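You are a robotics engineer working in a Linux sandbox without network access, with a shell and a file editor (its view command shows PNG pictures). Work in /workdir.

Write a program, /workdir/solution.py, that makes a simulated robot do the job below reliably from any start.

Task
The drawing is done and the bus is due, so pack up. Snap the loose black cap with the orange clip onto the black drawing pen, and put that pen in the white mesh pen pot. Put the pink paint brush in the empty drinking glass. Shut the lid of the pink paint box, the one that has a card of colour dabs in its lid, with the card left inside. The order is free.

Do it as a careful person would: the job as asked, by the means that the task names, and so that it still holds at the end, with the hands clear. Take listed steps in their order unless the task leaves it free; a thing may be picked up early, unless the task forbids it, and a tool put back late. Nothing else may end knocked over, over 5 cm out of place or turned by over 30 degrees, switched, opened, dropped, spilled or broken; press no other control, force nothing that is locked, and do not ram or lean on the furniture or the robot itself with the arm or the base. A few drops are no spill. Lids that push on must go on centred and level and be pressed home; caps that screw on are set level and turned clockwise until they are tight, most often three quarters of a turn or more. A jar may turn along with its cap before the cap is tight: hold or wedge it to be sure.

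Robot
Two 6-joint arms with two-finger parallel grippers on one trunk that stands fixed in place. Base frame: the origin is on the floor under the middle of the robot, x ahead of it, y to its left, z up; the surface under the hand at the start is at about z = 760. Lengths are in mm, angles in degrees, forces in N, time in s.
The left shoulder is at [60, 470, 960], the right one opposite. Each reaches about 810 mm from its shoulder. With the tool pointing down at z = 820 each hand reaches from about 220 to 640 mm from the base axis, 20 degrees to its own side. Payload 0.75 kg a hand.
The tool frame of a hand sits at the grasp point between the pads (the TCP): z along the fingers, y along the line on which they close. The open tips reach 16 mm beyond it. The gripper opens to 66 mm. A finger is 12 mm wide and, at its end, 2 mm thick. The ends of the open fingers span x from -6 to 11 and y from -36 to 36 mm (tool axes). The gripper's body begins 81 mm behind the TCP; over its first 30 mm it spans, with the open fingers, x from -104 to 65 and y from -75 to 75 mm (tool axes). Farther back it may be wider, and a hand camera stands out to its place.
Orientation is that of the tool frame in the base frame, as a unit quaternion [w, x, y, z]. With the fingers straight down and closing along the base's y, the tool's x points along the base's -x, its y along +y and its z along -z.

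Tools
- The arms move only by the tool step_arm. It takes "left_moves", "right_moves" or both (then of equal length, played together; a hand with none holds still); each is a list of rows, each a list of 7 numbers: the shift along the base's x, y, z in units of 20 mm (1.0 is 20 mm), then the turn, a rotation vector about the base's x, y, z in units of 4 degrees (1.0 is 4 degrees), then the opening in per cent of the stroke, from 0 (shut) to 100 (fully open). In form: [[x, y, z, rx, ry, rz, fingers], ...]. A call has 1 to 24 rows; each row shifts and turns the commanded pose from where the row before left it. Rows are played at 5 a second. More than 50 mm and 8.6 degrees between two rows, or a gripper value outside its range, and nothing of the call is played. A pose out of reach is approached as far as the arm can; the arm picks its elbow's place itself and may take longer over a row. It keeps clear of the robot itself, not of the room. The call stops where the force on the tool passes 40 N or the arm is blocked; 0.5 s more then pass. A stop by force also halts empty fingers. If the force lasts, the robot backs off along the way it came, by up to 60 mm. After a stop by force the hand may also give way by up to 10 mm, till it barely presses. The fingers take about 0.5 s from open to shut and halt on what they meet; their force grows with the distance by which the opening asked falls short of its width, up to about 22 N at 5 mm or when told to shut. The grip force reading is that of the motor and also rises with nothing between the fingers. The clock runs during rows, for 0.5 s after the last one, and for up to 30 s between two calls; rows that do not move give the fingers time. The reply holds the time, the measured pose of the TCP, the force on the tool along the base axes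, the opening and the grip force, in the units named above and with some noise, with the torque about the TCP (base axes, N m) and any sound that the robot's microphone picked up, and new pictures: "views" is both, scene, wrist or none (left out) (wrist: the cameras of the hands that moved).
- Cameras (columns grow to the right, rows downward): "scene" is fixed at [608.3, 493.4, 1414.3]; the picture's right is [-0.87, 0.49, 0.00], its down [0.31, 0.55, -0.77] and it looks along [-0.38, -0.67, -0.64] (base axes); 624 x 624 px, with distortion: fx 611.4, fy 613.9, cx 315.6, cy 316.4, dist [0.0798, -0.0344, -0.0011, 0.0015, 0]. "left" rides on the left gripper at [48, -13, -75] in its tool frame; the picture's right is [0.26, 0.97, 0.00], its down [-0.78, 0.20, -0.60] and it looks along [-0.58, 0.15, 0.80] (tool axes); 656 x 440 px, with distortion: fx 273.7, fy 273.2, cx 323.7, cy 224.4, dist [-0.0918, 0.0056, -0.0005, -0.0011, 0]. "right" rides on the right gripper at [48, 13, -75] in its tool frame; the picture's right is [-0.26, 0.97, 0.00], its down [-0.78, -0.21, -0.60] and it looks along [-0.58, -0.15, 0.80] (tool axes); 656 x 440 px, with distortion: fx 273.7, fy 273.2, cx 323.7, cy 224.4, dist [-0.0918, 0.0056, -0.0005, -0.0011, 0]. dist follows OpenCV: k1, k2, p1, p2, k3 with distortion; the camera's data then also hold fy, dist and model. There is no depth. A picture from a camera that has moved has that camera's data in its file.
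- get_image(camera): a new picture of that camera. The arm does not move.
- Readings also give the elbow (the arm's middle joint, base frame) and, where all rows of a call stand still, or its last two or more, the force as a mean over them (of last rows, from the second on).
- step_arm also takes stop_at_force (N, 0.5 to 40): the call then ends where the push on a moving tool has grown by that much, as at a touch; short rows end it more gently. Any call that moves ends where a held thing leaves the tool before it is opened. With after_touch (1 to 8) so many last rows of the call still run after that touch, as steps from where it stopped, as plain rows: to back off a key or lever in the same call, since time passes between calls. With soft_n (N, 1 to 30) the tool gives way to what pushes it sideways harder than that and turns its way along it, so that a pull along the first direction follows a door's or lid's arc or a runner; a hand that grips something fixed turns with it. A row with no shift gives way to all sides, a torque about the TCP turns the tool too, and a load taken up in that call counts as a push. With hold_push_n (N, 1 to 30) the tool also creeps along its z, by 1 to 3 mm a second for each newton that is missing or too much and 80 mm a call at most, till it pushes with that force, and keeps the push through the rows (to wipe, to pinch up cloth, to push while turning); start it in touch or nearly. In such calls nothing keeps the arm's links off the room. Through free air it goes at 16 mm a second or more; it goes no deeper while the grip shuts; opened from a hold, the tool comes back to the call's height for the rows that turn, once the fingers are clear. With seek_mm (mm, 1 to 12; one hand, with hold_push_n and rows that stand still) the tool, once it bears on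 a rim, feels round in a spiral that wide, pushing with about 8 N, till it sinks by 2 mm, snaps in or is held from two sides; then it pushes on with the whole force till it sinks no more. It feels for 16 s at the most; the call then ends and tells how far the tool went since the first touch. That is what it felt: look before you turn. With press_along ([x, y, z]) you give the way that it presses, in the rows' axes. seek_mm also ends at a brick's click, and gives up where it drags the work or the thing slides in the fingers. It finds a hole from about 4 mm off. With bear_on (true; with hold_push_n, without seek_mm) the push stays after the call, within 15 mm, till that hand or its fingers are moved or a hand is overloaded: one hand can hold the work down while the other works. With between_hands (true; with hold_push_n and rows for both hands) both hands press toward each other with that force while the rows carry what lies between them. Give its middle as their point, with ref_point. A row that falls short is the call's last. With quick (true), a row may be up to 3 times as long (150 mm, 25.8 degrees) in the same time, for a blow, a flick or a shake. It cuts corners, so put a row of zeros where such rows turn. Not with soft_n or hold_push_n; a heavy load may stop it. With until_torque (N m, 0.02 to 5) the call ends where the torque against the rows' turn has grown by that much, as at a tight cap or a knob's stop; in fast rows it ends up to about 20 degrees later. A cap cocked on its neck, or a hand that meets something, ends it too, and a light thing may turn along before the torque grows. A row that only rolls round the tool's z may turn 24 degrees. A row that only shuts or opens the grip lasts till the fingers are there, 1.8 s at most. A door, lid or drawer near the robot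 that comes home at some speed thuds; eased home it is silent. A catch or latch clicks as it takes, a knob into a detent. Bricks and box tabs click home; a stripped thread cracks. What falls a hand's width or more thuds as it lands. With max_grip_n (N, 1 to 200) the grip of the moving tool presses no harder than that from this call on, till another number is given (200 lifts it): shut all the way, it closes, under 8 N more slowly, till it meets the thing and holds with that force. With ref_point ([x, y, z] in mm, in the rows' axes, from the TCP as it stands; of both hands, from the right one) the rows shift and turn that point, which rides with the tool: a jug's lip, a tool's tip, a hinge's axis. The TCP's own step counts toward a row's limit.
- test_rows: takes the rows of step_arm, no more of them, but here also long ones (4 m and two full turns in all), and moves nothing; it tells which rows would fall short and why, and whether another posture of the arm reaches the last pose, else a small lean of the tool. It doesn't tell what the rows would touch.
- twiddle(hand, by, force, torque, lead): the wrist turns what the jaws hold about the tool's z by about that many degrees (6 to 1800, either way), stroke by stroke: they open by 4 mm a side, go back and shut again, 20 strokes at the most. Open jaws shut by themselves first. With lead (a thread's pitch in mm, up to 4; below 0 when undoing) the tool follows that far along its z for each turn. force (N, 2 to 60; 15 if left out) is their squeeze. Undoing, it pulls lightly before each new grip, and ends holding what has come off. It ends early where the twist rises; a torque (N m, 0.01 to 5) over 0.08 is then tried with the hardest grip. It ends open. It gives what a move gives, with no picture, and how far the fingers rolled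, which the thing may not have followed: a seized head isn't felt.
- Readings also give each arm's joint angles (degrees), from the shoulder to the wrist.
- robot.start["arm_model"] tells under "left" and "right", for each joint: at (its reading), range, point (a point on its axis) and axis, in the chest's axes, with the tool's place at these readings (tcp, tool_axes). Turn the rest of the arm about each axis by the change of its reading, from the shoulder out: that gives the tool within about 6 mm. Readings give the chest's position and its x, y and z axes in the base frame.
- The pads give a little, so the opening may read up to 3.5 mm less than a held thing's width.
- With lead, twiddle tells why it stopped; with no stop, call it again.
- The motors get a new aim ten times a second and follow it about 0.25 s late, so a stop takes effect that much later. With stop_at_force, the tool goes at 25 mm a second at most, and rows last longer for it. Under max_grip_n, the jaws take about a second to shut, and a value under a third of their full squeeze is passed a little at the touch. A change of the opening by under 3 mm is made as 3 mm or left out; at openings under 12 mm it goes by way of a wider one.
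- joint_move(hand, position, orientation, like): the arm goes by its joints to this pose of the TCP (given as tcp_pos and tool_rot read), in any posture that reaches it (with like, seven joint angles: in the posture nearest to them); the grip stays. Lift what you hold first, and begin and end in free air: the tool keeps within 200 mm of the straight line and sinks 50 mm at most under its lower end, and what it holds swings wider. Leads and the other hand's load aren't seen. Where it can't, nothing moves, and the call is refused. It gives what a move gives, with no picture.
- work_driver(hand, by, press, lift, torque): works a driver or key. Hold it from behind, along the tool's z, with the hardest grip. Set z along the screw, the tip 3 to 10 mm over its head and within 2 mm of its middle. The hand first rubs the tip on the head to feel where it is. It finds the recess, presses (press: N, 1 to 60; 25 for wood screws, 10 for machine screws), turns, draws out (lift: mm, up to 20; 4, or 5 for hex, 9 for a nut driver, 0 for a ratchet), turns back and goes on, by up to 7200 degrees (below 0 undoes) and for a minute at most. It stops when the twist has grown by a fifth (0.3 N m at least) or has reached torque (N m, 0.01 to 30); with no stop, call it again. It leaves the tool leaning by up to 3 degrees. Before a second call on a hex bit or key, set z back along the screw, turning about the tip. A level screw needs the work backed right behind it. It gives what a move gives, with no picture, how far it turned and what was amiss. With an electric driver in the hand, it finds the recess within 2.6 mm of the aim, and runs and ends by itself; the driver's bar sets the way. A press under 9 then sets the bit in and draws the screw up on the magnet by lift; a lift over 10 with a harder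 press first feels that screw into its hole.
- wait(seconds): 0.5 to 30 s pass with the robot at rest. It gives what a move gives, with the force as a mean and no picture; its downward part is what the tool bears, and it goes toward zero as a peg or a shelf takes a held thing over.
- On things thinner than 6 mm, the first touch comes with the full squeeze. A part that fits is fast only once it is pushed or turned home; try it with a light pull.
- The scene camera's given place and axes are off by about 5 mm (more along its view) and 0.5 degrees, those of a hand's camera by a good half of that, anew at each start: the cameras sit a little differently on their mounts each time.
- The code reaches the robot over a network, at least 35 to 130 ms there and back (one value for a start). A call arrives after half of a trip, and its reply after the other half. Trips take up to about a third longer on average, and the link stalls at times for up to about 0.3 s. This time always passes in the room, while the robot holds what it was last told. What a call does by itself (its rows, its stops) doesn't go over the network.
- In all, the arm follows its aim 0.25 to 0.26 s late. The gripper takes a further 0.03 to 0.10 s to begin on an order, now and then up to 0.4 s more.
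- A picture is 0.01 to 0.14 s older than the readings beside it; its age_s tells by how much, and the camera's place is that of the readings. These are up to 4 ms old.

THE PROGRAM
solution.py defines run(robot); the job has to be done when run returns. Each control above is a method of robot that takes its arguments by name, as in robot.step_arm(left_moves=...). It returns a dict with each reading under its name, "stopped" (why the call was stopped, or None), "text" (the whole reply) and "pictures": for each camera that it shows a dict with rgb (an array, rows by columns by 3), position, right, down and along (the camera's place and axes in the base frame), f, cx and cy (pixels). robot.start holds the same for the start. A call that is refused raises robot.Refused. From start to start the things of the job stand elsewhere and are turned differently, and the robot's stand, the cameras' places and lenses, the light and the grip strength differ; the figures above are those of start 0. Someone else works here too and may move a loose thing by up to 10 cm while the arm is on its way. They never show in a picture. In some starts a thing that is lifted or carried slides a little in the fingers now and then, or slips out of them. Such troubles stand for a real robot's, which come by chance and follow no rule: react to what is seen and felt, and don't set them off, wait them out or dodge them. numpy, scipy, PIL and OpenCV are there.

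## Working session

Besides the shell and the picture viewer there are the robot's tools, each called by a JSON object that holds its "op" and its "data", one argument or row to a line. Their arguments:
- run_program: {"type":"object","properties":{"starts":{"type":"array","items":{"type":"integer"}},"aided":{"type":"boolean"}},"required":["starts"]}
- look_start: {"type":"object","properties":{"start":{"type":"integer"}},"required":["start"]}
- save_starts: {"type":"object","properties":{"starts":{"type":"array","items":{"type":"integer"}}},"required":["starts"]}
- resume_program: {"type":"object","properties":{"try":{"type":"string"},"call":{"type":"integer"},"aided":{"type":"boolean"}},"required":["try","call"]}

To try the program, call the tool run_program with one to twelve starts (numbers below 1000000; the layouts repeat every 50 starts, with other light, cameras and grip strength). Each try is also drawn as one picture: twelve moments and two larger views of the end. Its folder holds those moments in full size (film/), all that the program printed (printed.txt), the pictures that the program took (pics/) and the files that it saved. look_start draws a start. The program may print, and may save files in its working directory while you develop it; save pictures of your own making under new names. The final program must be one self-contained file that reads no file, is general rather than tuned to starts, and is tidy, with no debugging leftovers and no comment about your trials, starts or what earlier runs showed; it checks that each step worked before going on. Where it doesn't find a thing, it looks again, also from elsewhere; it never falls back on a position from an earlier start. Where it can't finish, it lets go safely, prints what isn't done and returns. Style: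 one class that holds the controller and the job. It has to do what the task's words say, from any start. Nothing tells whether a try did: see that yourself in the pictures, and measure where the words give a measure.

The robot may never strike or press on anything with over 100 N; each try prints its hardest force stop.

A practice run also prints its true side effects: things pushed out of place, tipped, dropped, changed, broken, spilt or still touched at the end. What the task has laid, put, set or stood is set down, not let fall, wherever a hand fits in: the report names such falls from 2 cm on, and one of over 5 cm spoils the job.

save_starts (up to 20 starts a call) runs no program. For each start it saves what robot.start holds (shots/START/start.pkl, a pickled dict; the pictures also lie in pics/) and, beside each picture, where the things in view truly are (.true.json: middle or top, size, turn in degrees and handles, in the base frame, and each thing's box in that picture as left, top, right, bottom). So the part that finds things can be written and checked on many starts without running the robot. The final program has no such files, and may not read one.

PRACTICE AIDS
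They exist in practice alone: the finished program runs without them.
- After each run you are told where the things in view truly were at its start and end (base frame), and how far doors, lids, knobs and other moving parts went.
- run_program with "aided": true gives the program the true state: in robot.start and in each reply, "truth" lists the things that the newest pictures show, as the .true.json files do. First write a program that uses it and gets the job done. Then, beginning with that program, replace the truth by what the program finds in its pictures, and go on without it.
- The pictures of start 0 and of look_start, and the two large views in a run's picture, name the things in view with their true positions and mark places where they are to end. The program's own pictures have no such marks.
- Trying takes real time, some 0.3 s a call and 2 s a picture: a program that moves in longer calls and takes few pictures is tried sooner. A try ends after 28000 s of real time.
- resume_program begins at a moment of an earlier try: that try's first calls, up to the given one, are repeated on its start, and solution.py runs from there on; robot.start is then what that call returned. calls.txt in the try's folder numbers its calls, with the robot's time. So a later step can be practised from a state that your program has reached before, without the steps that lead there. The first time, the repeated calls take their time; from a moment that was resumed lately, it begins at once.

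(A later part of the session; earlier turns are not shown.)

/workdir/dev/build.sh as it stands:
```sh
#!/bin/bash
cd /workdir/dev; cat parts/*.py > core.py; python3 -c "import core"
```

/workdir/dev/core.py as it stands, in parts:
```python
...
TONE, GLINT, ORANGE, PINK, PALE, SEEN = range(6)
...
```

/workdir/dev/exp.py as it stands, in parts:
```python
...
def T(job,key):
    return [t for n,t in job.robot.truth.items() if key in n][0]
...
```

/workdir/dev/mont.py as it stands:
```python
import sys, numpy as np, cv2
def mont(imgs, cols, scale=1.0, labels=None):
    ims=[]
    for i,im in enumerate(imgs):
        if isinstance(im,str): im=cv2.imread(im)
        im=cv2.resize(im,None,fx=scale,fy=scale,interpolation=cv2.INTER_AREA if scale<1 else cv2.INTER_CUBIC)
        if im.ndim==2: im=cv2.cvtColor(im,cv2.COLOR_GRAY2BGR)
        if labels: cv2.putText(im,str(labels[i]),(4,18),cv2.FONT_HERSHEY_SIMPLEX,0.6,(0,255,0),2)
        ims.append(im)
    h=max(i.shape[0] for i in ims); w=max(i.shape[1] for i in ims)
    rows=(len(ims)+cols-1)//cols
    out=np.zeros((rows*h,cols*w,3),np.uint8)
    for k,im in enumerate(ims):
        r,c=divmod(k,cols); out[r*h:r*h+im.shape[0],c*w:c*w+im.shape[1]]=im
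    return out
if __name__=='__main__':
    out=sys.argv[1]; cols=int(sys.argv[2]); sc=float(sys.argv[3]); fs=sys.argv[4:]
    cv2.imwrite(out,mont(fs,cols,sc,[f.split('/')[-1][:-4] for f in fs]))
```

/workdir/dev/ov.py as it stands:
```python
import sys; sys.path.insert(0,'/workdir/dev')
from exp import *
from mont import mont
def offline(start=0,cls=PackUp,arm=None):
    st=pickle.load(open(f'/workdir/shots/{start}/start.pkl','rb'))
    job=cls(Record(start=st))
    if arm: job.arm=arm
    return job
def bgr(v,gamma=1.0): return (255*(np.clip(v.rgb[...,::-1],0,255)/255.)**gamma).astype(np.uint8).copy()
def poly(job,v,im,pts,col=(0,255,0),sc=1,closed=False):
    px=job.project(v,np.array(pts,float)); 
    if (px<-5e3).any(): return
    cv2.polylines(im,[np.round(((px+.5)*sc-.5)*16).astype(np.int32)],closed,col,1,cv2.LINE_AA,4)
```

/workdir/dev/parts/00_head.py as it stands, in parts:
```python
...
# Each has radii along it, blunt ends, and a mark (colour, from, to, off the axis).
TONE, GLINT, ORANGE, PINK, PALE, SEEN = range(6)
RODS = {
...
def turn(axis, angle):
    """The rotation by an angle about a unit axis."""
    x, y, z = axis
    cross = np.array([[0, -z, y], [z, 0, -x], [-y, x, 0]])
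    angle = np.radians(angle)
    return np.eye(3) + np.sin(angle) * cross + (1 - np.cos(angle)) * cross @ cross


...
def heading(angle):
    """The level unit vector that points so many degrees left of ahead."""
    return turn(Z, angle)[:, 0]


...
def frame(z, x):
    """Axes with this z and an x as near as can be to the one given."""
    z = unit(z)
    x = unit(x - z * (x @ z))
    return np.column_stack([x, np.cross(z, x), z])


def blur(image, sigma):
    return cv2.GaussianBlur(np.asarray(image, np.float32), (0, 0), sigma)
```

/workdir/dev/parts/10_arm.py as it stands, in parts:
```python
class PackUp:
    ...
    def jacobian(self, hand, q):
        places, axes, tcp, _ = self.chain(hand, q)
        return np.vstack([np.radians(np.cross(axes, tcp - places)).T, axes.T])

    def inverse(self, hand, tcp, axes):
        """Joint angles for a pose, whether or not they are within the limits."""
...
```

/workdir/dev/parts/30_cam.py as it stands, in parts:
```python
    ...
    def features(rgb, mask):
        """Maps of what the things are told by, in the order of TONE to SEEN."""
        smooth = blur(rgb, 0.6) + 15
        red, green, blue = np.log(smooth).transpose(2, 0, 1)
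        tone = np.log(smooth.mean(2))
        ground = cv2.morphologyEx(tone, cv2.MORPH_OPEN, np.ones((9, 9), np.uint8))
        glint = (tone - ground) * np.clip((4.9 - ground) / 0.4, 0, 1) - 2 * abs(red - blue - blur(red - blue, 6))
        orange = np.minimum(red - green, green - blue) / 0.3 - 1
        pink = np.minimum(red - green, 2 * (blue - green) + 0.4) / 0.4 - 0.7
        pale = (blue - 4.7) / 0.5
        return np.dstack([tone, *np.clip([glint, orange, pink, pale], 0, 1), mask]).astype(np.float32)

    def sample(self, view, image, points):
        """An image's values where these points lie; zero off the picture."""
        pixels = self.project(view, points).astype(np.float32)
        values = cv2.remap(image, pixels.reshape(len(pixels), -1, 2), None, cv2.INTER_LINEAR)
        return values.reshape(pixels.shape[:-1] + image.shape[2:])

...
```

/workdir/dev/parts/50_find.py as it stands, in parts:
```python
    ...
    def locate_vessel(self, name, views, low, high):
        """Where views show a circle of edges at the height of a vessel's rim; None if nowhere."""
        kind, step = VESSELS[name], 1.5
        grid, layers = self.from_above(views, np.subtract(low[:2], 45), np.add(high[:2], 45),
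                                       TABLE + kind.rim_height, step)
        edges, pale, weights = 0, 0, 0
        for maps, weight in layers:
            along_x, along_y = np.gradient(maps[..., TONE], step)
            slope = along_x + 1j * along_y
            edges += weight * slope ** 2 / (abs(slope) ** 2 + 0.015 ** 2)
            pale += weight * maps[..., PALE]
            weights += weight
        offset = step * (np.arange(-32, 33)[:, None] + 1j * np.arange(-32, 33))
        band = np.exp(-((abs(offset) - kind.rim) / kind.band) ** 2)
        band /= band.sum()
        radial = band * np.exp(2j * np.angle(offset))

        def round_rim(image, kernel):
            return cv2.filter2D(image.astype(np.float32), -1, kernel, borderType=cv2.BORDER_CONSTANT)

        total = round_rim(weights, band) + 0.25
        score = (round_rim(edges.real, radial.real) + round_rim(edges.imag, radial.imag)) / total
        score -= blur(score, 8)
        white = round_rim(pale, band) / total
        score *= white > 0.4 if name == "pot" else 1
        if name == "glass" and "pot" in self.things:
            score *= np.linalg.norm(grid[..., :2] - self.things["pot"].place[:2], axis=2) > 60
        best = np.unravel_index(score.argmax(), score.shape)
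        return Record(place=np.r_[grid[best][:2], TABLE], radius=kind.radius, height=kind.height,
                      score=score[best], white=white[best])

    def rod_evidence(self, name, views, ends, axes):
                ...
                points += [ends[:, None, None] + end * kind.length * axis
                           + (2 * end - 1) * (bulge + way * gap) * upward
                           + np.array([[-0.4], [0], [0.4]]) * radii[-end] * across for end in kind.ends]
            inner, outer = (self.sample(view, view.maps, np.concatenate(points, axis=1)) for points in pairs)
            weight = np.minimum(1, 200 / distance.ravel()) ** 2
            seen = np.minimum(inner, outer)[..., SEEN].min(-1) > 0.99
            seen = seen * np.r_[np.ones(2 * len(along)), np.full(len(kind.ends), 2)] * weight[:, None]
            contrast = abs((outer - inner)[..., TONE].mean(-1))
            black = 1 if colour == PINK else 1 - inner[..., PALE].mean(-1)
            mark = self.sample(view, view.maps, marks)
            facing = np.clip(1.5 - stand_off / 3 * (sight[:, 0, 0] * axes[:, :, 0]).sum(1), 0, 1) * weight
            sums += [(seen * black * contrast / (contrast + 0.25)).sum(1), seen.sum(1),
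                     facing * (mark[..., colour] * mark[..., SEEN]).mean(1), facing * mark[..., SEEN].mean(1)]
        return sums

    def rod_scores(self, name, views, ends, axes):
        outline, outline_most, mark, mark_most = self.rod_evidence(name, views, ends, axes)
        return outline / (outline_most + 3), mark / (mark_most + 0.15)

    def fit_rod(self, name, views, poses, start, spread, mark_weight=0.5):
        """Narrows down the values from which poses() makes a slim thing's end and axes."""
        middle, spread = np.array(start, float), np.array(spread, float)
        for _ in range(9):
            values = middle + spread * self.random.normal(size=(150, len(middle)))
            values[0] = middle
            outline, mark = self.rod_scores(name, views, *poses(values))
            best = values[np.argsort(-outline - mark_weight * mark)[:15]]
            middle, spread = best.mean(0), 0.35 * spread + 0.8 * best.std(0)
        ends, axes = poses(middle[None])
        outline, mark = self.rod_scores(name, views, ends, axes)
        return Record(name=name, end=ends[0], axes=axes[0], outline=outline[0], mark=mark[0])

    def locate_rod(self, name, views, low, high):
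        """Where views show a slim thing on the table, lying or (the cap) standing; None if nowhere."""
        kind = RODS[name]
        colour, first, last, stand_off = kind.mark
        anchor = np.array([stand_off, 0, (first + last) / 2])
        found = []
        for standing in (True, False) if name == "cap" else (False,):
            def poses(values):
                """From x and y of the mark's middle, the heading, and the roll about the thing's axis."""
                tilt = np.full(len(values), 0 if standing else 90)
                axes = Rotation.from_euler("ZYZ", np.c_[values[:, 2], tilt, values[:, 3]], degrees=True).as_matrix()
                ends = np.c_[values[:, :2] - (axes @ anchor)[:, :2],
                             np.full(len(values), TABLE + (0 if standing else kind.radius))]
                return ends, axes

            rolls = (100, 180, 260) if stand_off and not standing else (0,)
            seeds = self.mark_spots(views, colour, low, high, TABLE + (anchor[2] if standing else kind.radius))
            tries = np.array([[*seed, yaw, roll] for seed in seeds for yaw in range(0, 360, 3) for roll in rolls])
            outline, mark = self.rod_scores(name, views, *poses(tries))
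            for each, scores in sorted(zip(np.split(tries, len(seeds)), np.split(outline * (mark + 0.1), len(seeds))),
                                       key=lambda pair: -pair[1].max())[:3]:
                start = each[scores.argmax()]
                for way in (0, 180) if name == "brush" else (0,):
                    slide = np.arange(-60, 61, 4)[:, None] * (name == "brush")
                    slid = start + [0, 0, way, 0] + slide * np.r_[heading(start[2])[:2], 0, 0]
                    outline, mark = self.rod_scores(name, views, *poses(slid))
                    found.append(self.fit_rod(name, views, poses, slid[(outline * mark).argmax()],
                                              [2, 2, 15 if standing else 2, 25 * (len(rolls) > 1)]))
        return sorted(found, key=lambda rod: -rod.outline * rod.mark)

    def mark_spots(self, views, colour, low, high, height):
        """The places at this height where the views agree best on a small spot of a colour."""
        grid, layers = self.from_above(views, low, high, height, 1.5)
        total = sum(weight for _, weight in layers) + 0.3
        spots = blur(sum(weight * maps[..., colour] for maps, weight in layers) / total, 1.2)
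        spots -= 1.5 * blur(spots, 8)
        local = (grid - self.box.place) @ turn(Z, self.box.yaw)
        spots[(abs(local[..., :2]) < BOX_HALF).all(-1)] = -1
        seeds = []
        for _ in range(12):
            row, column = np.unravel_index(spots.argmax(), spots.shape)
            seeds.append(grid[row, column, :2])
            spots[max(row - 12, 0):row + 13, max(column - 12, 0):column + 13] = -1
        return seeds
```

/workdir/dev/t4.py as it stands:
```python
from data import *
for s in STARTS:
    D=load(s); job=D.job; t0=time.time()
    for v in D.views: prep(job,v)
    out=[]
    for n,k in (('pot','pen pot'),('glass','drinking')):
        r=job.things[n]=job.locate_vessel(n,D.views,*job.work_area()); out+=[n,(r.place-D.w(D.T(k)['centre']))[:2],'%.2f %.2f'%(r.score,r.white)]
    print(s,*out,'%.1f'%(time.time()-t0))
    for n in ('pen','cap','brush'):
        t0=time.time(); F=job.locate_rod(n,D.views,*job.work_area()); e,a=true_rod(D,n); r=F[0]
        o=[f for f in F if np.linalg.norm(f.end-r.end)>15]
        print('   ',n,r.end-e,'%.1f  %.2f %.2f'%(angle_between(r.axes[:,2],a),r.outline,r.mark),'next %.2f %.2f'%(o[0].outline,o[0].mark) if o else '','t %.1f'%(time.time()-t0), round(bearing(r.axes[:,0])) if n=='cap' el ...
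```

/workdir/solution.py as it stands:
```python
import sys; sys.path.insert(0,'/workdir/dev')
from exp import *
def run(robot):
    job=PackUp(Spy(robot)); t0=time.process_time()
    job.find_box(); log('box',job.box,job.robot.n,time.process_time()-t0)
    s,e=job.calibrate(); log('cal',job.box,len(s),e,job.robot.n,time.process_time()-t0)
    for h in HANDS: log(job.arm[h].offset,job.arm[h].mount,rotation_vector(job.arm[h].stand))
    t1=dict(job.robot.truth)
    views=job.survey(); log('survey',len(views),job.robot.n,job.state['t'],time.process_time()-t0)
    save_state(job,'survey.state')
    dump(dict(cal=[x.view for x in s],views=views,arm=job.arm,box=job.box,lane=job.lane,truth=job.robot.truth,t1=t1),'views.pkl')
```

```bash
cd /workdir/dev; python3 - <<'E'
import re
def sub(p,a,b):
    s=open(p).read(); assert a in s,(p,a); open(p,'w').write(s.replace(a,b))
sub('parts/00_head.py','PINK, PALE, SEEN','PINK, BLACK, SEEN')
sub('parts/30_cam.py','''        pale = (blue - 4.7) / 0.5
''','''        black = np.minimum((5.15 - np.maximum(red, blue)) / 0.4, 2 - abs(red - blue) / 0.35)
''')
sub('parts/30_cam.py','pink, pale]','pink, black]')
sub('parts/50_find.py','''edges, pale, weights''','edges, black, weights')
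sub('parts/50_find.py','''pale += weight * maps[..., PALE]''','black += weight * maps[..., BLACK]')
sub('parts/50_find.py','''white = round_rim(pale, band) / total''','white = round_rim(weights - black, band) / total')
sub('parts/50_find.py','''white > 0.4 if''','white > 0.6 if')
sub('parts/50_find.py','''1 - inner[..., PALE].mean(-1)''','2 * inner[..., BLACK].mean(-1) - 1')
E
cat > sub.py <<'E'
def sub(p,a,b):
    p='/workdir/dev/parts/'+p; s=open(p).read(); assert s.count(a)==1,(p,s.count(a),a); open(p,'w').write(s.replace(a,b))
E
./build.sh; python3 t4.py | grep -v brush
```

```text
0 pot [-1.87  0.13] 0.42 0.80 glass [0.64 0.63] 0.37 0.10 0.8
    pen [-0.12 -0.29  0.  ] 0.2  0.50 0.61 next 0.36 0.45 t 1.1 
    cap [-5.58 -9.81  0.5 ] 0.0  0.09 0.80 next 0.13 0.46 t 1.5 44
1 pot [-1.4  -1.03] 0.38 0.77 glass [ 1.05 -0.01] 0.35 0.15 0.9
    pen [-0.09 -0.09  0.  ] 0.1  0.44 0.49 next 0.33 0.38 t 1.2 
    cap [-1.11  1.19  0.5 ] 0.0  0.16 0.69 next 0.19 0.56 t 1.5 -85
2 pot [-0.1  -0.39] 0.43 0.85 glass [1.88 1.02] 0.38 0.27 0.8
    pen [ 0.06 -0.72  0.  ] 0.1  0.46 0.42 next 0.41 0.37 t 1.1 
    cap [ 9.81 -8.48  0.5 ] 0.0  0.12 0.47 next 0.19 0.25 t 1.5 163
4 pot [-0.76 -1.2 ] 0.42 0.88 glass [ 1.09 -1.63] 0.37 0.09 0.9
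    pen [-0.71 -0.81  0.  ] 0.5  0.44 0.53 next 0.36 0.48 t 1.1 
    cap [-0.16  1.83  0.5 ] 0.0  0.16 0.75 next 0.14 0.34 t 1.5 -90
5 pot [-2.01 -1.01] 0.42 0.86 glass [-1.51 -1.  ] 0.37 0.25 0.8
    pen [-0.38 -0.82  0.  ] 0.0  0.45 0.49 next 0.36 0.36 t 1.1 
    cap [-1.03 -0.38  0.5 ] 0.0  0.09 0.80 next 0.14 0.28 t 1.6 -78
6 pot [-1.71 -1.59] 0.39 0.78 glass [-0.91  0.78] 0.34 0.17 0.8
    pen [ 0.   -0.09  0.  ] 0.3  0.49 0.49 next 0.21 0.67 t 1.1 
    cap [-0.46  0.87  0.5 ] 0.0  0.16 0.80 next 0.24 0.21 t 1.5 -76
9 pot [ 0.93 -1.09] 0.49 0.83 glass [1.79 0.23] 0.38 0.15 0.9
    pen [ 0.97 -0.23  0.  ] 0.1  0.50 0.49 next 0.38 0.36 t 1.1 
    cap [0.22 0.3  0.5 ] 0.0  0.12 0.69 next 0.10 0.36 t 1.5 -83
10 pot [-1.53 -0.64] 0.44 0.83 glass [-0.22  0.24] 0.33 0.24 0.9
    pen [0.66 0.12 0.  ] 0.1  0.52 0.46 next 0.45 0.38 t 1.1 
    cap [1.02 0.85 0.5 ] 0.0  0.16 0.58 next 0.20 0.20 t 1.5 -95
13 pot [-1.94 -2.47] 0.45 0.85 glass [ 0.58 -1.48] 0.36 0.15 0.6
    pen [-0.02 -0.23  0.  ] 0.5  0.46 0.43 next 0.18 0.62 t 1.0 
    cap [ 0.79 -0.09  0.5 ] 0.0  0.14 0.73 next 0.08 0.49 t 1.4 -79
16 pot [3.26 0.4 ] 0.40 0.82 glass [2.76 0.34] 0.29 0.13 0.7
    pen [  2.32 118.23   0.  ] 178.5  0.39 0.50 next 0.45 0.35 t 1.0 
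    cap [1.   0.45 0.5 ] 0.0  0.17 0.35 next 0.11 0.32 t 1.4 -80
17 pot [0.21 0.4 ] 0.34 0.89 glass [-1.75  1.44] 0.38 0.12 0.6
    pen [ -1.26 127.05   0.  ] 178.7  0.33 0.55 next 0.38 0.38 t 0.9 
    cap [13.37 -7.86  6.5 ] 90.0  0.18 0.26 next 0.07 0.53 t 1.4 68
28 pot [ 0.63 -0.35] 0.48 0.78 glass [5.62 0.71] 0.34 0.10 0.7
    pen [ 1.85 -0.86  0.  ] 0.7  0.49 0.58 next 0.39 0.56 t 1.0 
    cap [0.71 1.5  0.5 ] 0.0  0.18 0.46 next 0.09 0.32 t 1.3 -80
```

```bash
cd /workdir/dev; python3 - <<'E'
from sub import sub
sub('50_find.py','''            black = 1 if colour == PINK else 2 * inner[..., BLACK].mean(-1) - 1
''','''            body = self.sample(view, view.maps, spine[:, (along[:, 1] < first) | (along[:, 1] > last), 1])
            black = 1 if colour == PINK else 1 - ((1 - body[..., BLACK]) * body[..., SEEN]).mean(1)
''')
sub('50_find.py','''(seen * black * contrast / (contrast + 0.25)).sum(1)''','''black * (seen * contrast / (contrast + 0.25)).sum(1)''')
sub('30_cam.py','''        glint = (tone - ground) * np.clip((4.9 - ground) / 0.4, 0, 1) - 2 * abs(red - blue - blur(red - blue, 6))
''','''        glint = (tone - ground - 0.35) / 0.7 * (ground < 4.7) - 2 * abs(red - blue - blur(red - blue, 6))
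''')
E
./build.sh; python3 t4.py | grep -v brush | grep -v pot
```

```text
    pen [-0.08 -0.28  0.  ] 0.2  0.51 0.49 next 0.26 0.60 t 1.1 
    cap [5.02 1.1  0.5 ] 0.0  0.33 0.82 next 0.23 0.54 t 1.5 -132
    pen [-0.03 -0.11  0.  ] 0.4  0.47 0.35 next 0.22 0.35 t 1.1 
    cap [-0.46  1.2   0.5 ] 0.0  0.37 0.69 next 0.22 0.57 t 1.5 -88
    pen [-53.46  -6.55   0.  ] 26.4  0.26 0.63 next 0.25 0.67 t 1.1 
    cap [0.35 1.14 0.5 ] 0.0  0.24 0.65 next 0.26 0.24 t 1.6 -83
    pen [-163.31   11.81    0.  ] 22.4  0.28 0.68 next 0.45 0.38 t 1.1 
    cap [-0.36  2.5   0.5 ] 0.0  0.33 0.72 next 0.22 0.39 t 1.6 -85
    pen [-0.23 -0.66  0.  ] 0.0  0.46 0.35 next 0.20 0.61 t 1.2 
    cap [-0.4   1.24  0.5 ] 0.0  0.26 0.86 next 0.22 0.40 t 1.5 -85
    pen [ 0.19 -0.13  0.  ] 0.4  0.51 0.35 next 0.21 0.73 t 1.1 
    cap [-4.29 -2.17  0.5 ] 0.0  0.27 0.84 next 0.25 0.32 t 1.5 -37
    pen [-112.46   73.19    0.  ] 17.1  0.20 0.62 next 0.23 0.48 t 1.1 
    cap [0.48 1.18 0.5 ] 0.0  0.28 0.67 next 0.17 0.45 t 1.5 -85
    pen [ 0.84 -0.01  0.  ] 0.1  0.53 0.31 next 0.23 0.61 t 1.1 
    cap [ 7.81 -7.28  0.5 ] 0.0  0.28 0.58 next 0.32 0.20 t 1.5 165
    pen [-48.95  75.95   0.  ] 143.0  0.24 0.73 next 0.26 0.59 t 1.1 
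    cap [-0.77  0.46  0.5 ] 0.0  0.29 0.77 next 0.23 0.42 t 1.5 -75
    pen [ -42.37 -146.18    0.  ] 66.5  0.23 0.67 next 0.22 0.67 t 1.1 
    cap [ 2.02 -0.45  0.5 ] 0.0  0.30 0.36 next 0.16 0.33 t 1.4 -92
    pen [ -1.63 127.95   0.  ] 179.2  0.39 0.47 next 0.39 0.23 t 1.0 
    cap [1.29 0.39 0.5 ] 0.0  0.25 0.52 next 0.22 0.49 t 1.4 -108
    pen [ 1.91 -1.07  0.  ] 0.1  0.46 0.47 next 0.38 0.43 t 1.0 
    cap [1.56 1.24 0.5 ] 0.0  0.31 0.46 next 0.22 0.33 t 1.4 -87
```

```bash
cd /workdir/dev; python3 - <<'E'
from sub import sub
sub('50_find.py','''            body = self.sample(view, view.maps, spine[:, (along[:, 1] < first) | (along[:, 1] > last), 1])
            black = 1 if colour == PINK else 1 - ((1 - body[..., BLACK]) * body[..., SEEN]).mean(1)
''','''            black = 1
            if "pen" in name:
                barrel = self.sample(view, view.maps, spine[:, along[:, 1] > last + 8, 1])
                black = 1 - 2 * ((1 - barrel[..., BLACK]) * barrel[..., SEEN]).mean(1)
''')
sub('50_find.py','''        return outline / (outline_most + 3), mark / (mark_most + 0.15)
''','''        return (outline / (outline_most + 3) - 0.12) * (0.25 + np.sqrt(mark / (mark_most + 0.15)))
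''')
sub('50_find.py','''start, spread, mark_weight=0.5)''','start, spread)')
sub('50_find.py','''            outline, mark = self.rod_scores(name, views, *poses(values))
            best = values[np.argsort(-outline - mark_weight * mark)[:15]]
''','''            best = values[np.argsort(-self.rod_scores(name, views, *poses(values)))[:15]]
''')
sub('50_find.py','''        outline, mark = self.rod_scores(name, views, ends, axes)
        return Record(name=name, end=ends[0], axes=axes[0], outline=outline[0], mark=mark[0])
''','''        return Record(name=name, end=ends[0], axes=axes[0], score=self.rod_scores(name, views, ends, axes)[0])
''')
sub('50_find.py','''            outline, mark = self.rod_scores(name, views, *poses(tries))
            for each, scores in sorted(zip(np.split(tries, len(seeds)), np.split(outline * (mark + 0.1), len(seeds))),
                                       key=lambda pair: -pair[1].max())[:3]:
                start = each[scores.argmax()]
                for way in (0, 180) if name == "brush" else (0,):
                    slide = np.arange(-60, 61, 4)[:, None] * (name == "brush")
                    slid = start + [0, 0, way, 0] + slide * np.r_[heading(start[2])[:2], 0, 0]
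                    outline, mark = self.rod_scores(name, views, *poses(slid))
                    found.append(self.fit_rod(name, views, poses, slid[(outline * mark).argmax()],
                                              [2, 2, 15 if standing else 2, 25 * (len(rolls) > 1)]))
        return sorted(found, key=lambda rod: -rod.outline * rod.mark)
''','''            scores = self.rod_scores(name, views, *poses(tries)).reshape(len(seeds), -1)
            for best in np.argsort(-scores.max(1))[:3]:
                start = tries.reshape(len(seeds), -1, 4)[best, scores[best].argmax()]
                if name == "brush":  # its mark is long, so the spot may lie anywhere on it
                    slid = np.array([start + [*slide * heading(start[2])[:2], way, 0]
                                     for slide in range(-70, 71, 4) for way in (0, 180)])
                    start = slid[self.rod_scores(name, views, *poses(slid)).argmax()]
                spread = [2, 2, 20, 0] if standing else [2, 2, 200 / kind.length, 25 * (stand_off > 0)]
                found.append(self.fit_rod(name, views, poses, start, spread))
        return sorted(found, key=lambda rod: -rod.score)
''')
E
./build.sh; sed -i "s/'%.1f  %.2f %.2f'%(angle_between(r.axes\[:,2\],a),r.outline,r.mark),'next %.2f %.2f'%(o\[0\].outline,o\[0\].mark)/'%.1f  %.2f'%(angle_between(r.axes[:,2],a),r.score),'next %.2f'%(o[0].score)/" t4.py; python3 t4.py | grep -v pot | paste - - -
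```

```text
    pen [-0.08 -0.26  0.  ] 0.2  0.36 next 0.15 t 1.2 	    cap [0.42 1.16 0.5 ] 0.0  0.37 next 0.19 t 1.7 -90	    brush [ 1.23 -1.11  0.8 ] 0.2  0.66  t 1.2 
    pen [-0.04 -0.1   0.  ] 0.4  0.28 next 0.16 t 1.2 	    cap [-0.33  0.47  0.5 ] 0.0  0.30 next 0.19 t 1.5 -89	    brush [-1.05  0.48  0.8 ] 0.2  0.56  t 1.0 
    pen [ -0.47 128.22   0.  ] 178.6  0.22 next 0.14 t 1.1 	    cap [0.92 0.7  0.5 ] 0.0  0.33 next 0.12 t 1.4 -86	    brush [1.69 0.72 0.8 ] 0.1  0.62  t 1.1 
    pen [-0.46 -0.79  0.  ] 0.6  0.29 next 0.17 t 1.0 	    cap [0.73 1.87 0.5 ] 0.0  0.36 next 0.16 t 1.3 -96	    brush [-0.4   1.18  0.8 ] 0.4  0.64  t 1.0 
    pen [-0.23 -0.72  0.  ] 0.0  0.28 next 0.08 t 1.0 	    cap [0.09 0.94 0.5 ] 0.0  0.37 next 0.18 t 1.4 -89	    brush [0.44 0.13 0.8 ] 0.5  0.60  t 1.1 
    pen [ 0.21 -0.12  0.  ] 0.4  0.32 next 0.15 t 1.0 	    cap [-1.49 -0.5   0.5 ] 0.0  0.30 next 0.21 t 1.5 -67	    brush [-0.13  0.    0.8 ] 0.4  0.61  t 1.1 
    pen [-104.91  -64.64    0.  ] 7.6  0.10 next 0.08 t 1.0 	    cap [0.78 1.5  0.5 ] 0.0  0.29 next 0.27 t 1.4 -88	    brush [0.79 1.15 0.8 ] 0.4  0.66  t 1.1 
    pen [ 0.83 -0.03  0.  ] 0.1  0.32 next 0.24 t 1.0 	    cap [0.14 1.38 0.5 ] 0.0  0.27 next 0.19 t 1.4 -80	    brush [1.5  0.08 0.8 ] 0.1  0.65  t 0.9 
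    pen [-130.6  -240.79    0.  ] 166.5  0.12 next 0.12 t 0.9 	    cap [0.88 0.78 0.5 ] 0.0  0.28 next 0.15 t 1.3 -85	    brush [0.04 1.13 0.8 ] 0.6  0.67  t 1.0 
    pen [  1.22 116.88   0.  ] 169.7  0.18 next 0.13 t 1.0 	    cap [ 1.99 -0.42  0.5 ] 0.0  0.19 next 0.13 t 1.3 -93	    brush [ 2.66 -2.26  0.8 ] 0.5  0.57  t 1.0 
    pen [ -1.78 128.37   0.  ] 179.1  0.25 next 0.18 t 1.0 	    cap [0.45 0.35 0.5 ] 0.0  0.24 next 0.21 t 1.3 -99	    brush [-1.6  -0.17  0.8 ] 0.4  0.60  t 1.0 
    pen [ 1.86 -1.32  0.  ] 0.2  0.28 next 0.22 t 1.0 	    cap [1.57 1.13 0.5 ] 0.0  0.28 next 0.16 t 1.3 -86	    brush [2.92 0.92 0.8 ] 0.1  0.58 next 0.48 t 1.0 
```

```bash
cd /workdir/dev; python3 - <<'E'
from sub import sub
sub('50_find.py','''                if name == "brush":  # its mark is long, so the spot may lie anywhere on it
                    slid = np.array([start + [*slide * heading(start[2])[:2], way, 0]
                                     for slide in range(-70, 71, 4) for way in (0, 180)])
''','''                if not stand_off:  # the spot may lie anywhere along the thing
                    slid = np.array([start + [*slide * heading(start[2])[:2], way, 0]
                                     for slide in range(-130, 131, 2) for way in (0, 180)])
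''')
sub('50_find.py','range(12):','range(24):')
sub('50_find.py','np.argsort(-scores.max(1))[:3]','np.argsort(-scores.max(1))[:4]')
sub('30_cam.py','(tone - ground - 0.35) / 0.7','(tone - ground - 0.25) / 0.9')
E
./build.sh; python3 t4.py | grep -v pot | paste - - -
```

```text
    pen [-0.06 -0.29  0.  ] 0.2  0.35 next 0.19 t 1.7 	    cap [0.4  1.15 0.5 ] 0.0  0.37 next 0.18 t 2.0 -90	    brush [ 1.23 -1.1   0.8 ] 0.2  0.66  t 1.7 
    pen [-0.02 -0.11  0.  ] 0.4  0.27 next 0.17 t 1.8 	    cap [-0.34  0.47  0.5 ] 0.0  0.30 next 0.19 t 2.1 -89	    brush [-1.06  0.49  0.8 ] 0.2  0.56  t 1.7 
    pen [ 0.18 -0.54  0.  ] 0.4  0.26 next 0.14 t 1.7 	    cap [0.89 0.7  0.5 ] 0.0  0.33 next 0.13 t 1.9 -85	    brush [1.7  0.74 0.8 ] 0.1  0.62  t 1.5 
    pen [-0.49 -0.78  0.  ] 0.6  0.28 next 0.22 t 1.7 	    cap [0.75 1.89 0.5 ] 0.0  0.36 next 0.17 t 2.0 -96	    brush [-0.39  1.2   0.8 ] 0.4  0.64  t 1.6 
    pen [-0.26 -0.94  0.  ] 0.0  0.28 next 0.16 t 1.7 	    cap [0.08 0.94 0.5 ] 0.0  0.37 next 0.18 t 2.0 -89	    brush [0.44 0.14 0.8 ] 0.5  0.60  t 1.6 
    pen [ 0.23 -0.13  0.  ] 0.4  0.31 next 0.18 t 1.8 	    cap [-1.43 -0.47  0.5 ] 0.0  0.30 next 0.20 t 2.0 -68	    brush [-0.17  0.01  0.8 ] 0.4  0.61  t 1.6 
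    pen [ 1.06 -0.27  0.  ] 0.4  0.30 next 0.18 t 1.8 	    cap [0.79 1.51 0.5 ] 0.0  0.29 next 0.27 t 2.1 -89	    brush [0.78 1.16 0.8 ] 0.4  0.66  t 1.7 
    pen [ 0.79 -0.04  0.  ] 0.2  0.32 next 0.23 t 1.9 	    cap [0.1  1.36 0.5 ] 0.0  0.27 next 0.20 t 2.0 -81	    brush [1.51 0.07 0.8 ] 0.1  0.65  t 1.6 
    pen [-0.   -0.29  0.  ] 0.5  0.27 next 0.17 t 1.7 	    cap [0.85 0.67 0.5 ] 0.0  0.28 next 0.18 t 2.1 -85	    brush [-0.01  1.09  0.8 ] 0.6  0.67  t 1.7 
    pen [ 1.7  -0.73  0.  ] 0.8  0.19 next 0.17 t 1.8 	    cap [ 1.96 -0.37  0.5 ] 0.0  0.19 next 0.13 t 2.1 -91	    brush [ 2.64 -2.23  0.8 ] 0.5  0.57  t 1.7 
    pen [ -1.9  128.44   0.  ] 179.0  0.23 next 0.19 t 1.7 	    cap [0.46 0.35 0.5 ] 0.0  0.24 next 0.21 t 1.9 -99	    brush [-1.56 -0.17  0.8 ] 0.4  0.60  t 1.5 
    pen [ 1.84 -1.33  0.  ] 0.2  0.27 next 0.21 t 1.7 	    cap [1.58 1.13 0.5 ] 0.0  0.28 next 0.17 t 1.9 -87	    brush [2.93 0.93 0.8 ] 0.1  0.58 next 0.49 t 1.5 
```

```bash
cd /workdir
cat runs/016_start0/solution.py; cut -c1-220 runs/016_start0/out.txt | tail -32; echo; cat runs/015_start0/solution.py; cut -c1-330 runs/015_start0/out.txt | tail -14; grep -h "stop" runs/010_start*/out.txt | cut -c1-250 | head -5
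```

```text
import sys; sys.path.insert(0,'/workdir/dev')
from capx import *
def run(robot):
    job=load_state(Pinned,robot,'/workdir/runs/013_start0/cal.state'); h='left'
    job.grip(h,0); ax=turn(X,-30)@frame(-Z,-X)
    def tip(a,r=103,y=15):
        hinge,axes=job.lid_frame(job.box,a); return hinge+axes@[-r,y,12]-ax@[2,0,16]
    q=job.inverse(h,tip(128)+50*Z,ax); log(q,job.clearance(h,job.inverse(h,tip(128),ax)))
    job.travel(h,q); job.glide(h,tip(128),ax)
    last=128
    for a in (118,108,98,90,80,65,50,30,15,6,3,0,-3,-6,-10):
        path=[job.inverse(h,tip(b),ax) for b in np.linspace(last,a,int(abs(last-a)/3)+2)[1:]]; last=a
        ok=job.follow(h,path); job.look('scene')
        log(a,ok,job.pose(h)[0]-tip(a),job.state['left_contact_force'],T(job,'box lid')['now'],T(job,'box lid')['pivot'],T(job,'swatch')['centre'],T(job,'swatch')['tilt'])
    job.glide(h,tip(0)+60*Z,ax); job.look(h); job.park(h); job.look('scene'); job.look(h)
[29.37 43.1  55.73 28.04 67.96 21.72] -1.0053790494991368
118 True [ 0.26  1.22 -0.58] [24.7, -12.8, -2.9] 108.3 [459.0, 160.0, 782.0] [483.0, 80.0, 836.0] 72
108 True [ 0.63  0.25 -0.78] [22.8, -12.1, -2.6] 101.1 [459.0, 160.0, 782.0] [476.0, 80.0, 839.0] 79
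98 True [ 0.43  0.16 -1.2 ] [21.6, -11.4, -2.1] 93.2 [459.0, 160.0, 782.0] [468.0, 80.0, 840.0] 87
90 True [ 0.4   0.13 -1.01] [19.9, -12.2, -1.2] 86.6 [459.0, 160.0, 782.0] [400.0, 80.0, 780.0] 180
80 True [-0.41  0.56 -0.26] [19.7, -11.2, -1.7] 77.9 [459.0, 160.0, 782.0] [400.0, 80.0, 780.0] 180
65 True [ 0.03  0.05 -0.25] [18.7, -10.9, -3.3] 63.4 [459.0, 160.0, 782.0] [400.0, 80.0, 780.0] 180
50 True [ 0.26  0.46 -0.02] [15.6, -10.9, -2.9] 49.1 [459.0, 160.0, 782.0] [400.0, 80.0, 780.0] 180
30 True [-0.73  0.9  -1.96] [4.9, -2.3, 5.7] 28.8 [459.0, 160.0, 782.0] [400.0, 80.0, 780.0] 180
15 True [-0.3   0.78  0.21] [4.5, -1.6, 5.7] 15.9 [459.0, 160.0, 782.0] [400.0, 80.0, 780.0] 180
6 True [-0.8  -0.2   0.72] [4.5, -1.8, 5.3] 7.8 [459.0, 160.0, 782.0] [400.0, 80.0, 780.0] 180
3 True [-1.32 -0.16  0.6 ] [3.7, -2.1, 5.0] 5.0 [459.0, 160.0, 782.0] [400.0, 80.0, 780.0] 180
0 True [-0.23 -0.54  0.9 ] [2.8, -0.1, 5.3] 2.4 [459.0, 160.0, 782.0] [400.0, 80.0, 780.0] 180
-3 True [ 0.11 -1.06  4.2 ] [4.3, -2.7, 8.5] 1.5 [459.0, 160.0, 782.0] [400.0, 80.0, 780.0] 180
  [call 31 t 142.7 ] heard: click
-6 True [ 1.1  -1.99  6.53] [-3.7, 2.3, 13.5] -0.0 [460.0, 159.0, 782.0] [401.0, 78.0, 780.0] 180
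-10 True [ 3.56 -5.61 13.48] [-8.9, 12.4, 19.1] -0.0 [463.0, 155.0, 782.0] [404.0, 75.0, 780.0] 180

import sys; sys.path.insert(0,'/workdir/dev')
from capx import *
def run(robot):
    job=load_state(Pinned,robot,'/workdir/runs/013_start0/met.state'); m=job.m
    for sx,sy in ((2,0),(-2,0),(0,1),(2.5,-3),(-2.5,-3),(0,-5),(0,0)):
        n,a=held(job,'right'); F=frame(-a,m.c); side=F@[sx,sy,0]
        align(job,m,7,side); align(job,m,-5,side,tol=None); out=[rel(job,m)[0]]
        job.state=job.robot.step_arm(left_moves=[[0]*7]*2,hold_push_n=12,seek_mm=4,press_along=list(a))
        out+=rel(job,m); log(job.state['left_contact_force'],job.state['left_ft_torque'])
        h='left'; q=job.motor_joints(h); t,ax=job.forward(h,q); qq=Rotation.from_matrix(ax).as_quat()
        job.state=job.robot.joint_move(hand=h,position=list(t),orientation=[qq[3],*qq[:3]]); job.arm[h].aim=q; job.arm[h].way=np.zeros(6)
        out.append(rel(job,m)[0])
        for k in range(5):
            e,b=held(job,h); align(job,m,12+15*k,tol=None); out.append(rel(job,m)[0][2:].round(1))
            if rel(job,m)[0][2]>5: break
        job.travel('right',m.qp,ignore=['arm']); job.relax('right')
        log(sx,sy,*out); rep(job,'   ',['right'])
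  [call 19 t 199.1 ] heard: pop
-2 0 [-1.05  0.91 -4.01] [  1.13  -0.79 -28.23] [-2.01 -1.86 57.23] [ 10.78   2.93 -20.94] [  1.08  -0.78 -28.22] [11.6]
    call 23 [([273.0, 40.0, 929.0], 104.0, 14), ([292.0, 57.0, 1026.0], -54.0, 15)] [(10.8, 22.5, [-0.4, -1.5, -7.6]), (8.5, 22.1, [0.6, 4.8, 1.1])]
  [call 28 t 212.6 ] the left tool went since the first touch: [-2.0, -3.3, -12.0] | heard: snap | stopped in row 2 (left hand): it sank and bears again, or is held from two sides; the commanded pose is now the measured one
[-1.8, 3.2, -2.8] [-0.32, -0.18, 0.08]
  [call 30 t 216.2 ] heard: pop
0 1 [ 0.15  0.1  -3.04] [  1.62  -0.77 -28.52] [-1.71 -2.   57.24] [ 16.76   6.53 -38.09] [  1.53  -0.71 -28.42] [11.1]
    call 34 [([271.0, 33.0, 913.0], 103.0, 16), ([294.0, 51.0, 1008.0], -54.0, 18)] [(10.8, 22.0, [1.6, -3.4, -6.9]), (8.5, 22.9, [0.1, 3.6, 4.5])]
  [call 37 t 230.0 ] the left tool went since the first touch: [-20.9, -16.2, -14.2] | stopped in row 2 (left hand): it sank and bears again, or is held from two sides; the commanded pose is now the measured one
[-2.2, 2.7, -2.6] [-0.41, -0.19, 0.17]
2.5 -3 [ 3.39 -4.27 -2.98] [  3.15 -25.62 -17.36] [-2.06 -2.82 57.19] [ 25.74  13.7  -59.48] [  3.05 -25.35 -17.79] [9.4]
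    call 43 [([276.0, 23.0, 889.0], 104.0, 13), ([297.0, 42.0, 981.0], -54.0, 20)] [(10.8, 21.7, [-7.7, 7.3, -3.8]), (8.5, 21.8, [0.2, 2.1, 4.0])]
  [call 47 t 247.5 ] the left tool went since the first touch: [0.1, -2.4, -8.4] | stopped in row 2 (left hand): it sank and bears again, or is held from two sides; the commanded pose is now the measured one
[-0.8, 1.3, -2.4] [-0.32, -0.18, 0.17]
grep: runs/010_start*/out.txt: No such file or directory
```

```bash
cd /workdir/dev; python3 - <<'E'
from ov import *
job=offline(0); h='left'; ax=turn(X,-30)@frame(-Z,-X)
q=job.inverse(h,np.array([357,95,794.])-ax@[2,0,16],ax); J=job.jacobian(h,q)[:3]
print(q)
for give in (JOINT_GIVE,[0,.1,.1,.49,.17,0],[0,.07,.105,.3,.3,0]):
    tau=np.degrees(J.T@(-Z))/1000; d=J@(np.array(give)*tau); print(tau,d)
E
grep -rh "stopped" /workdir/runs/0*/printed.txt /workdir/runs/0*/*.txt 2>/dev/null | grep -o "stopped in row.*" | sed 's/[0-9.]\+/N/g' | cut -c1-200 | sort | uniq -c | sort -rn | head
```

```text
[ 41.79  27.97 108.21  46.06  31.18   4.3 ]
[ 0.    0.47  0.27 -0.05  0.01 -0.  ] [-0.32  0.32 -0.86]
[ 0.    0.47  0.27 -0.05  0.01 -0.  ] [-0.23  0.25 -0.54]
[ 0.    0.47  0.27 -0.05  0.01 -0.  ] [-0.22  0.21 -0.42]
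      5 stopped in row N (left hand): it sank and bears again, or is held from two sides; the commanded pose is now the measured one
      2 stopped in row N (right hand): the force on the tool passed its limit at N N (the readings are from after the stop); the commanded pose is now the measured one
      2 stopped in row N (right hand): the force on the tool changed by as much as was asked; the commanded pose now lies on the row's line, as far along as the tool got
      1 stopped in row N (left hand): the force on the tool passed its limit at N N (the readings are from after the stop); the commanded pose is now the measured one
```

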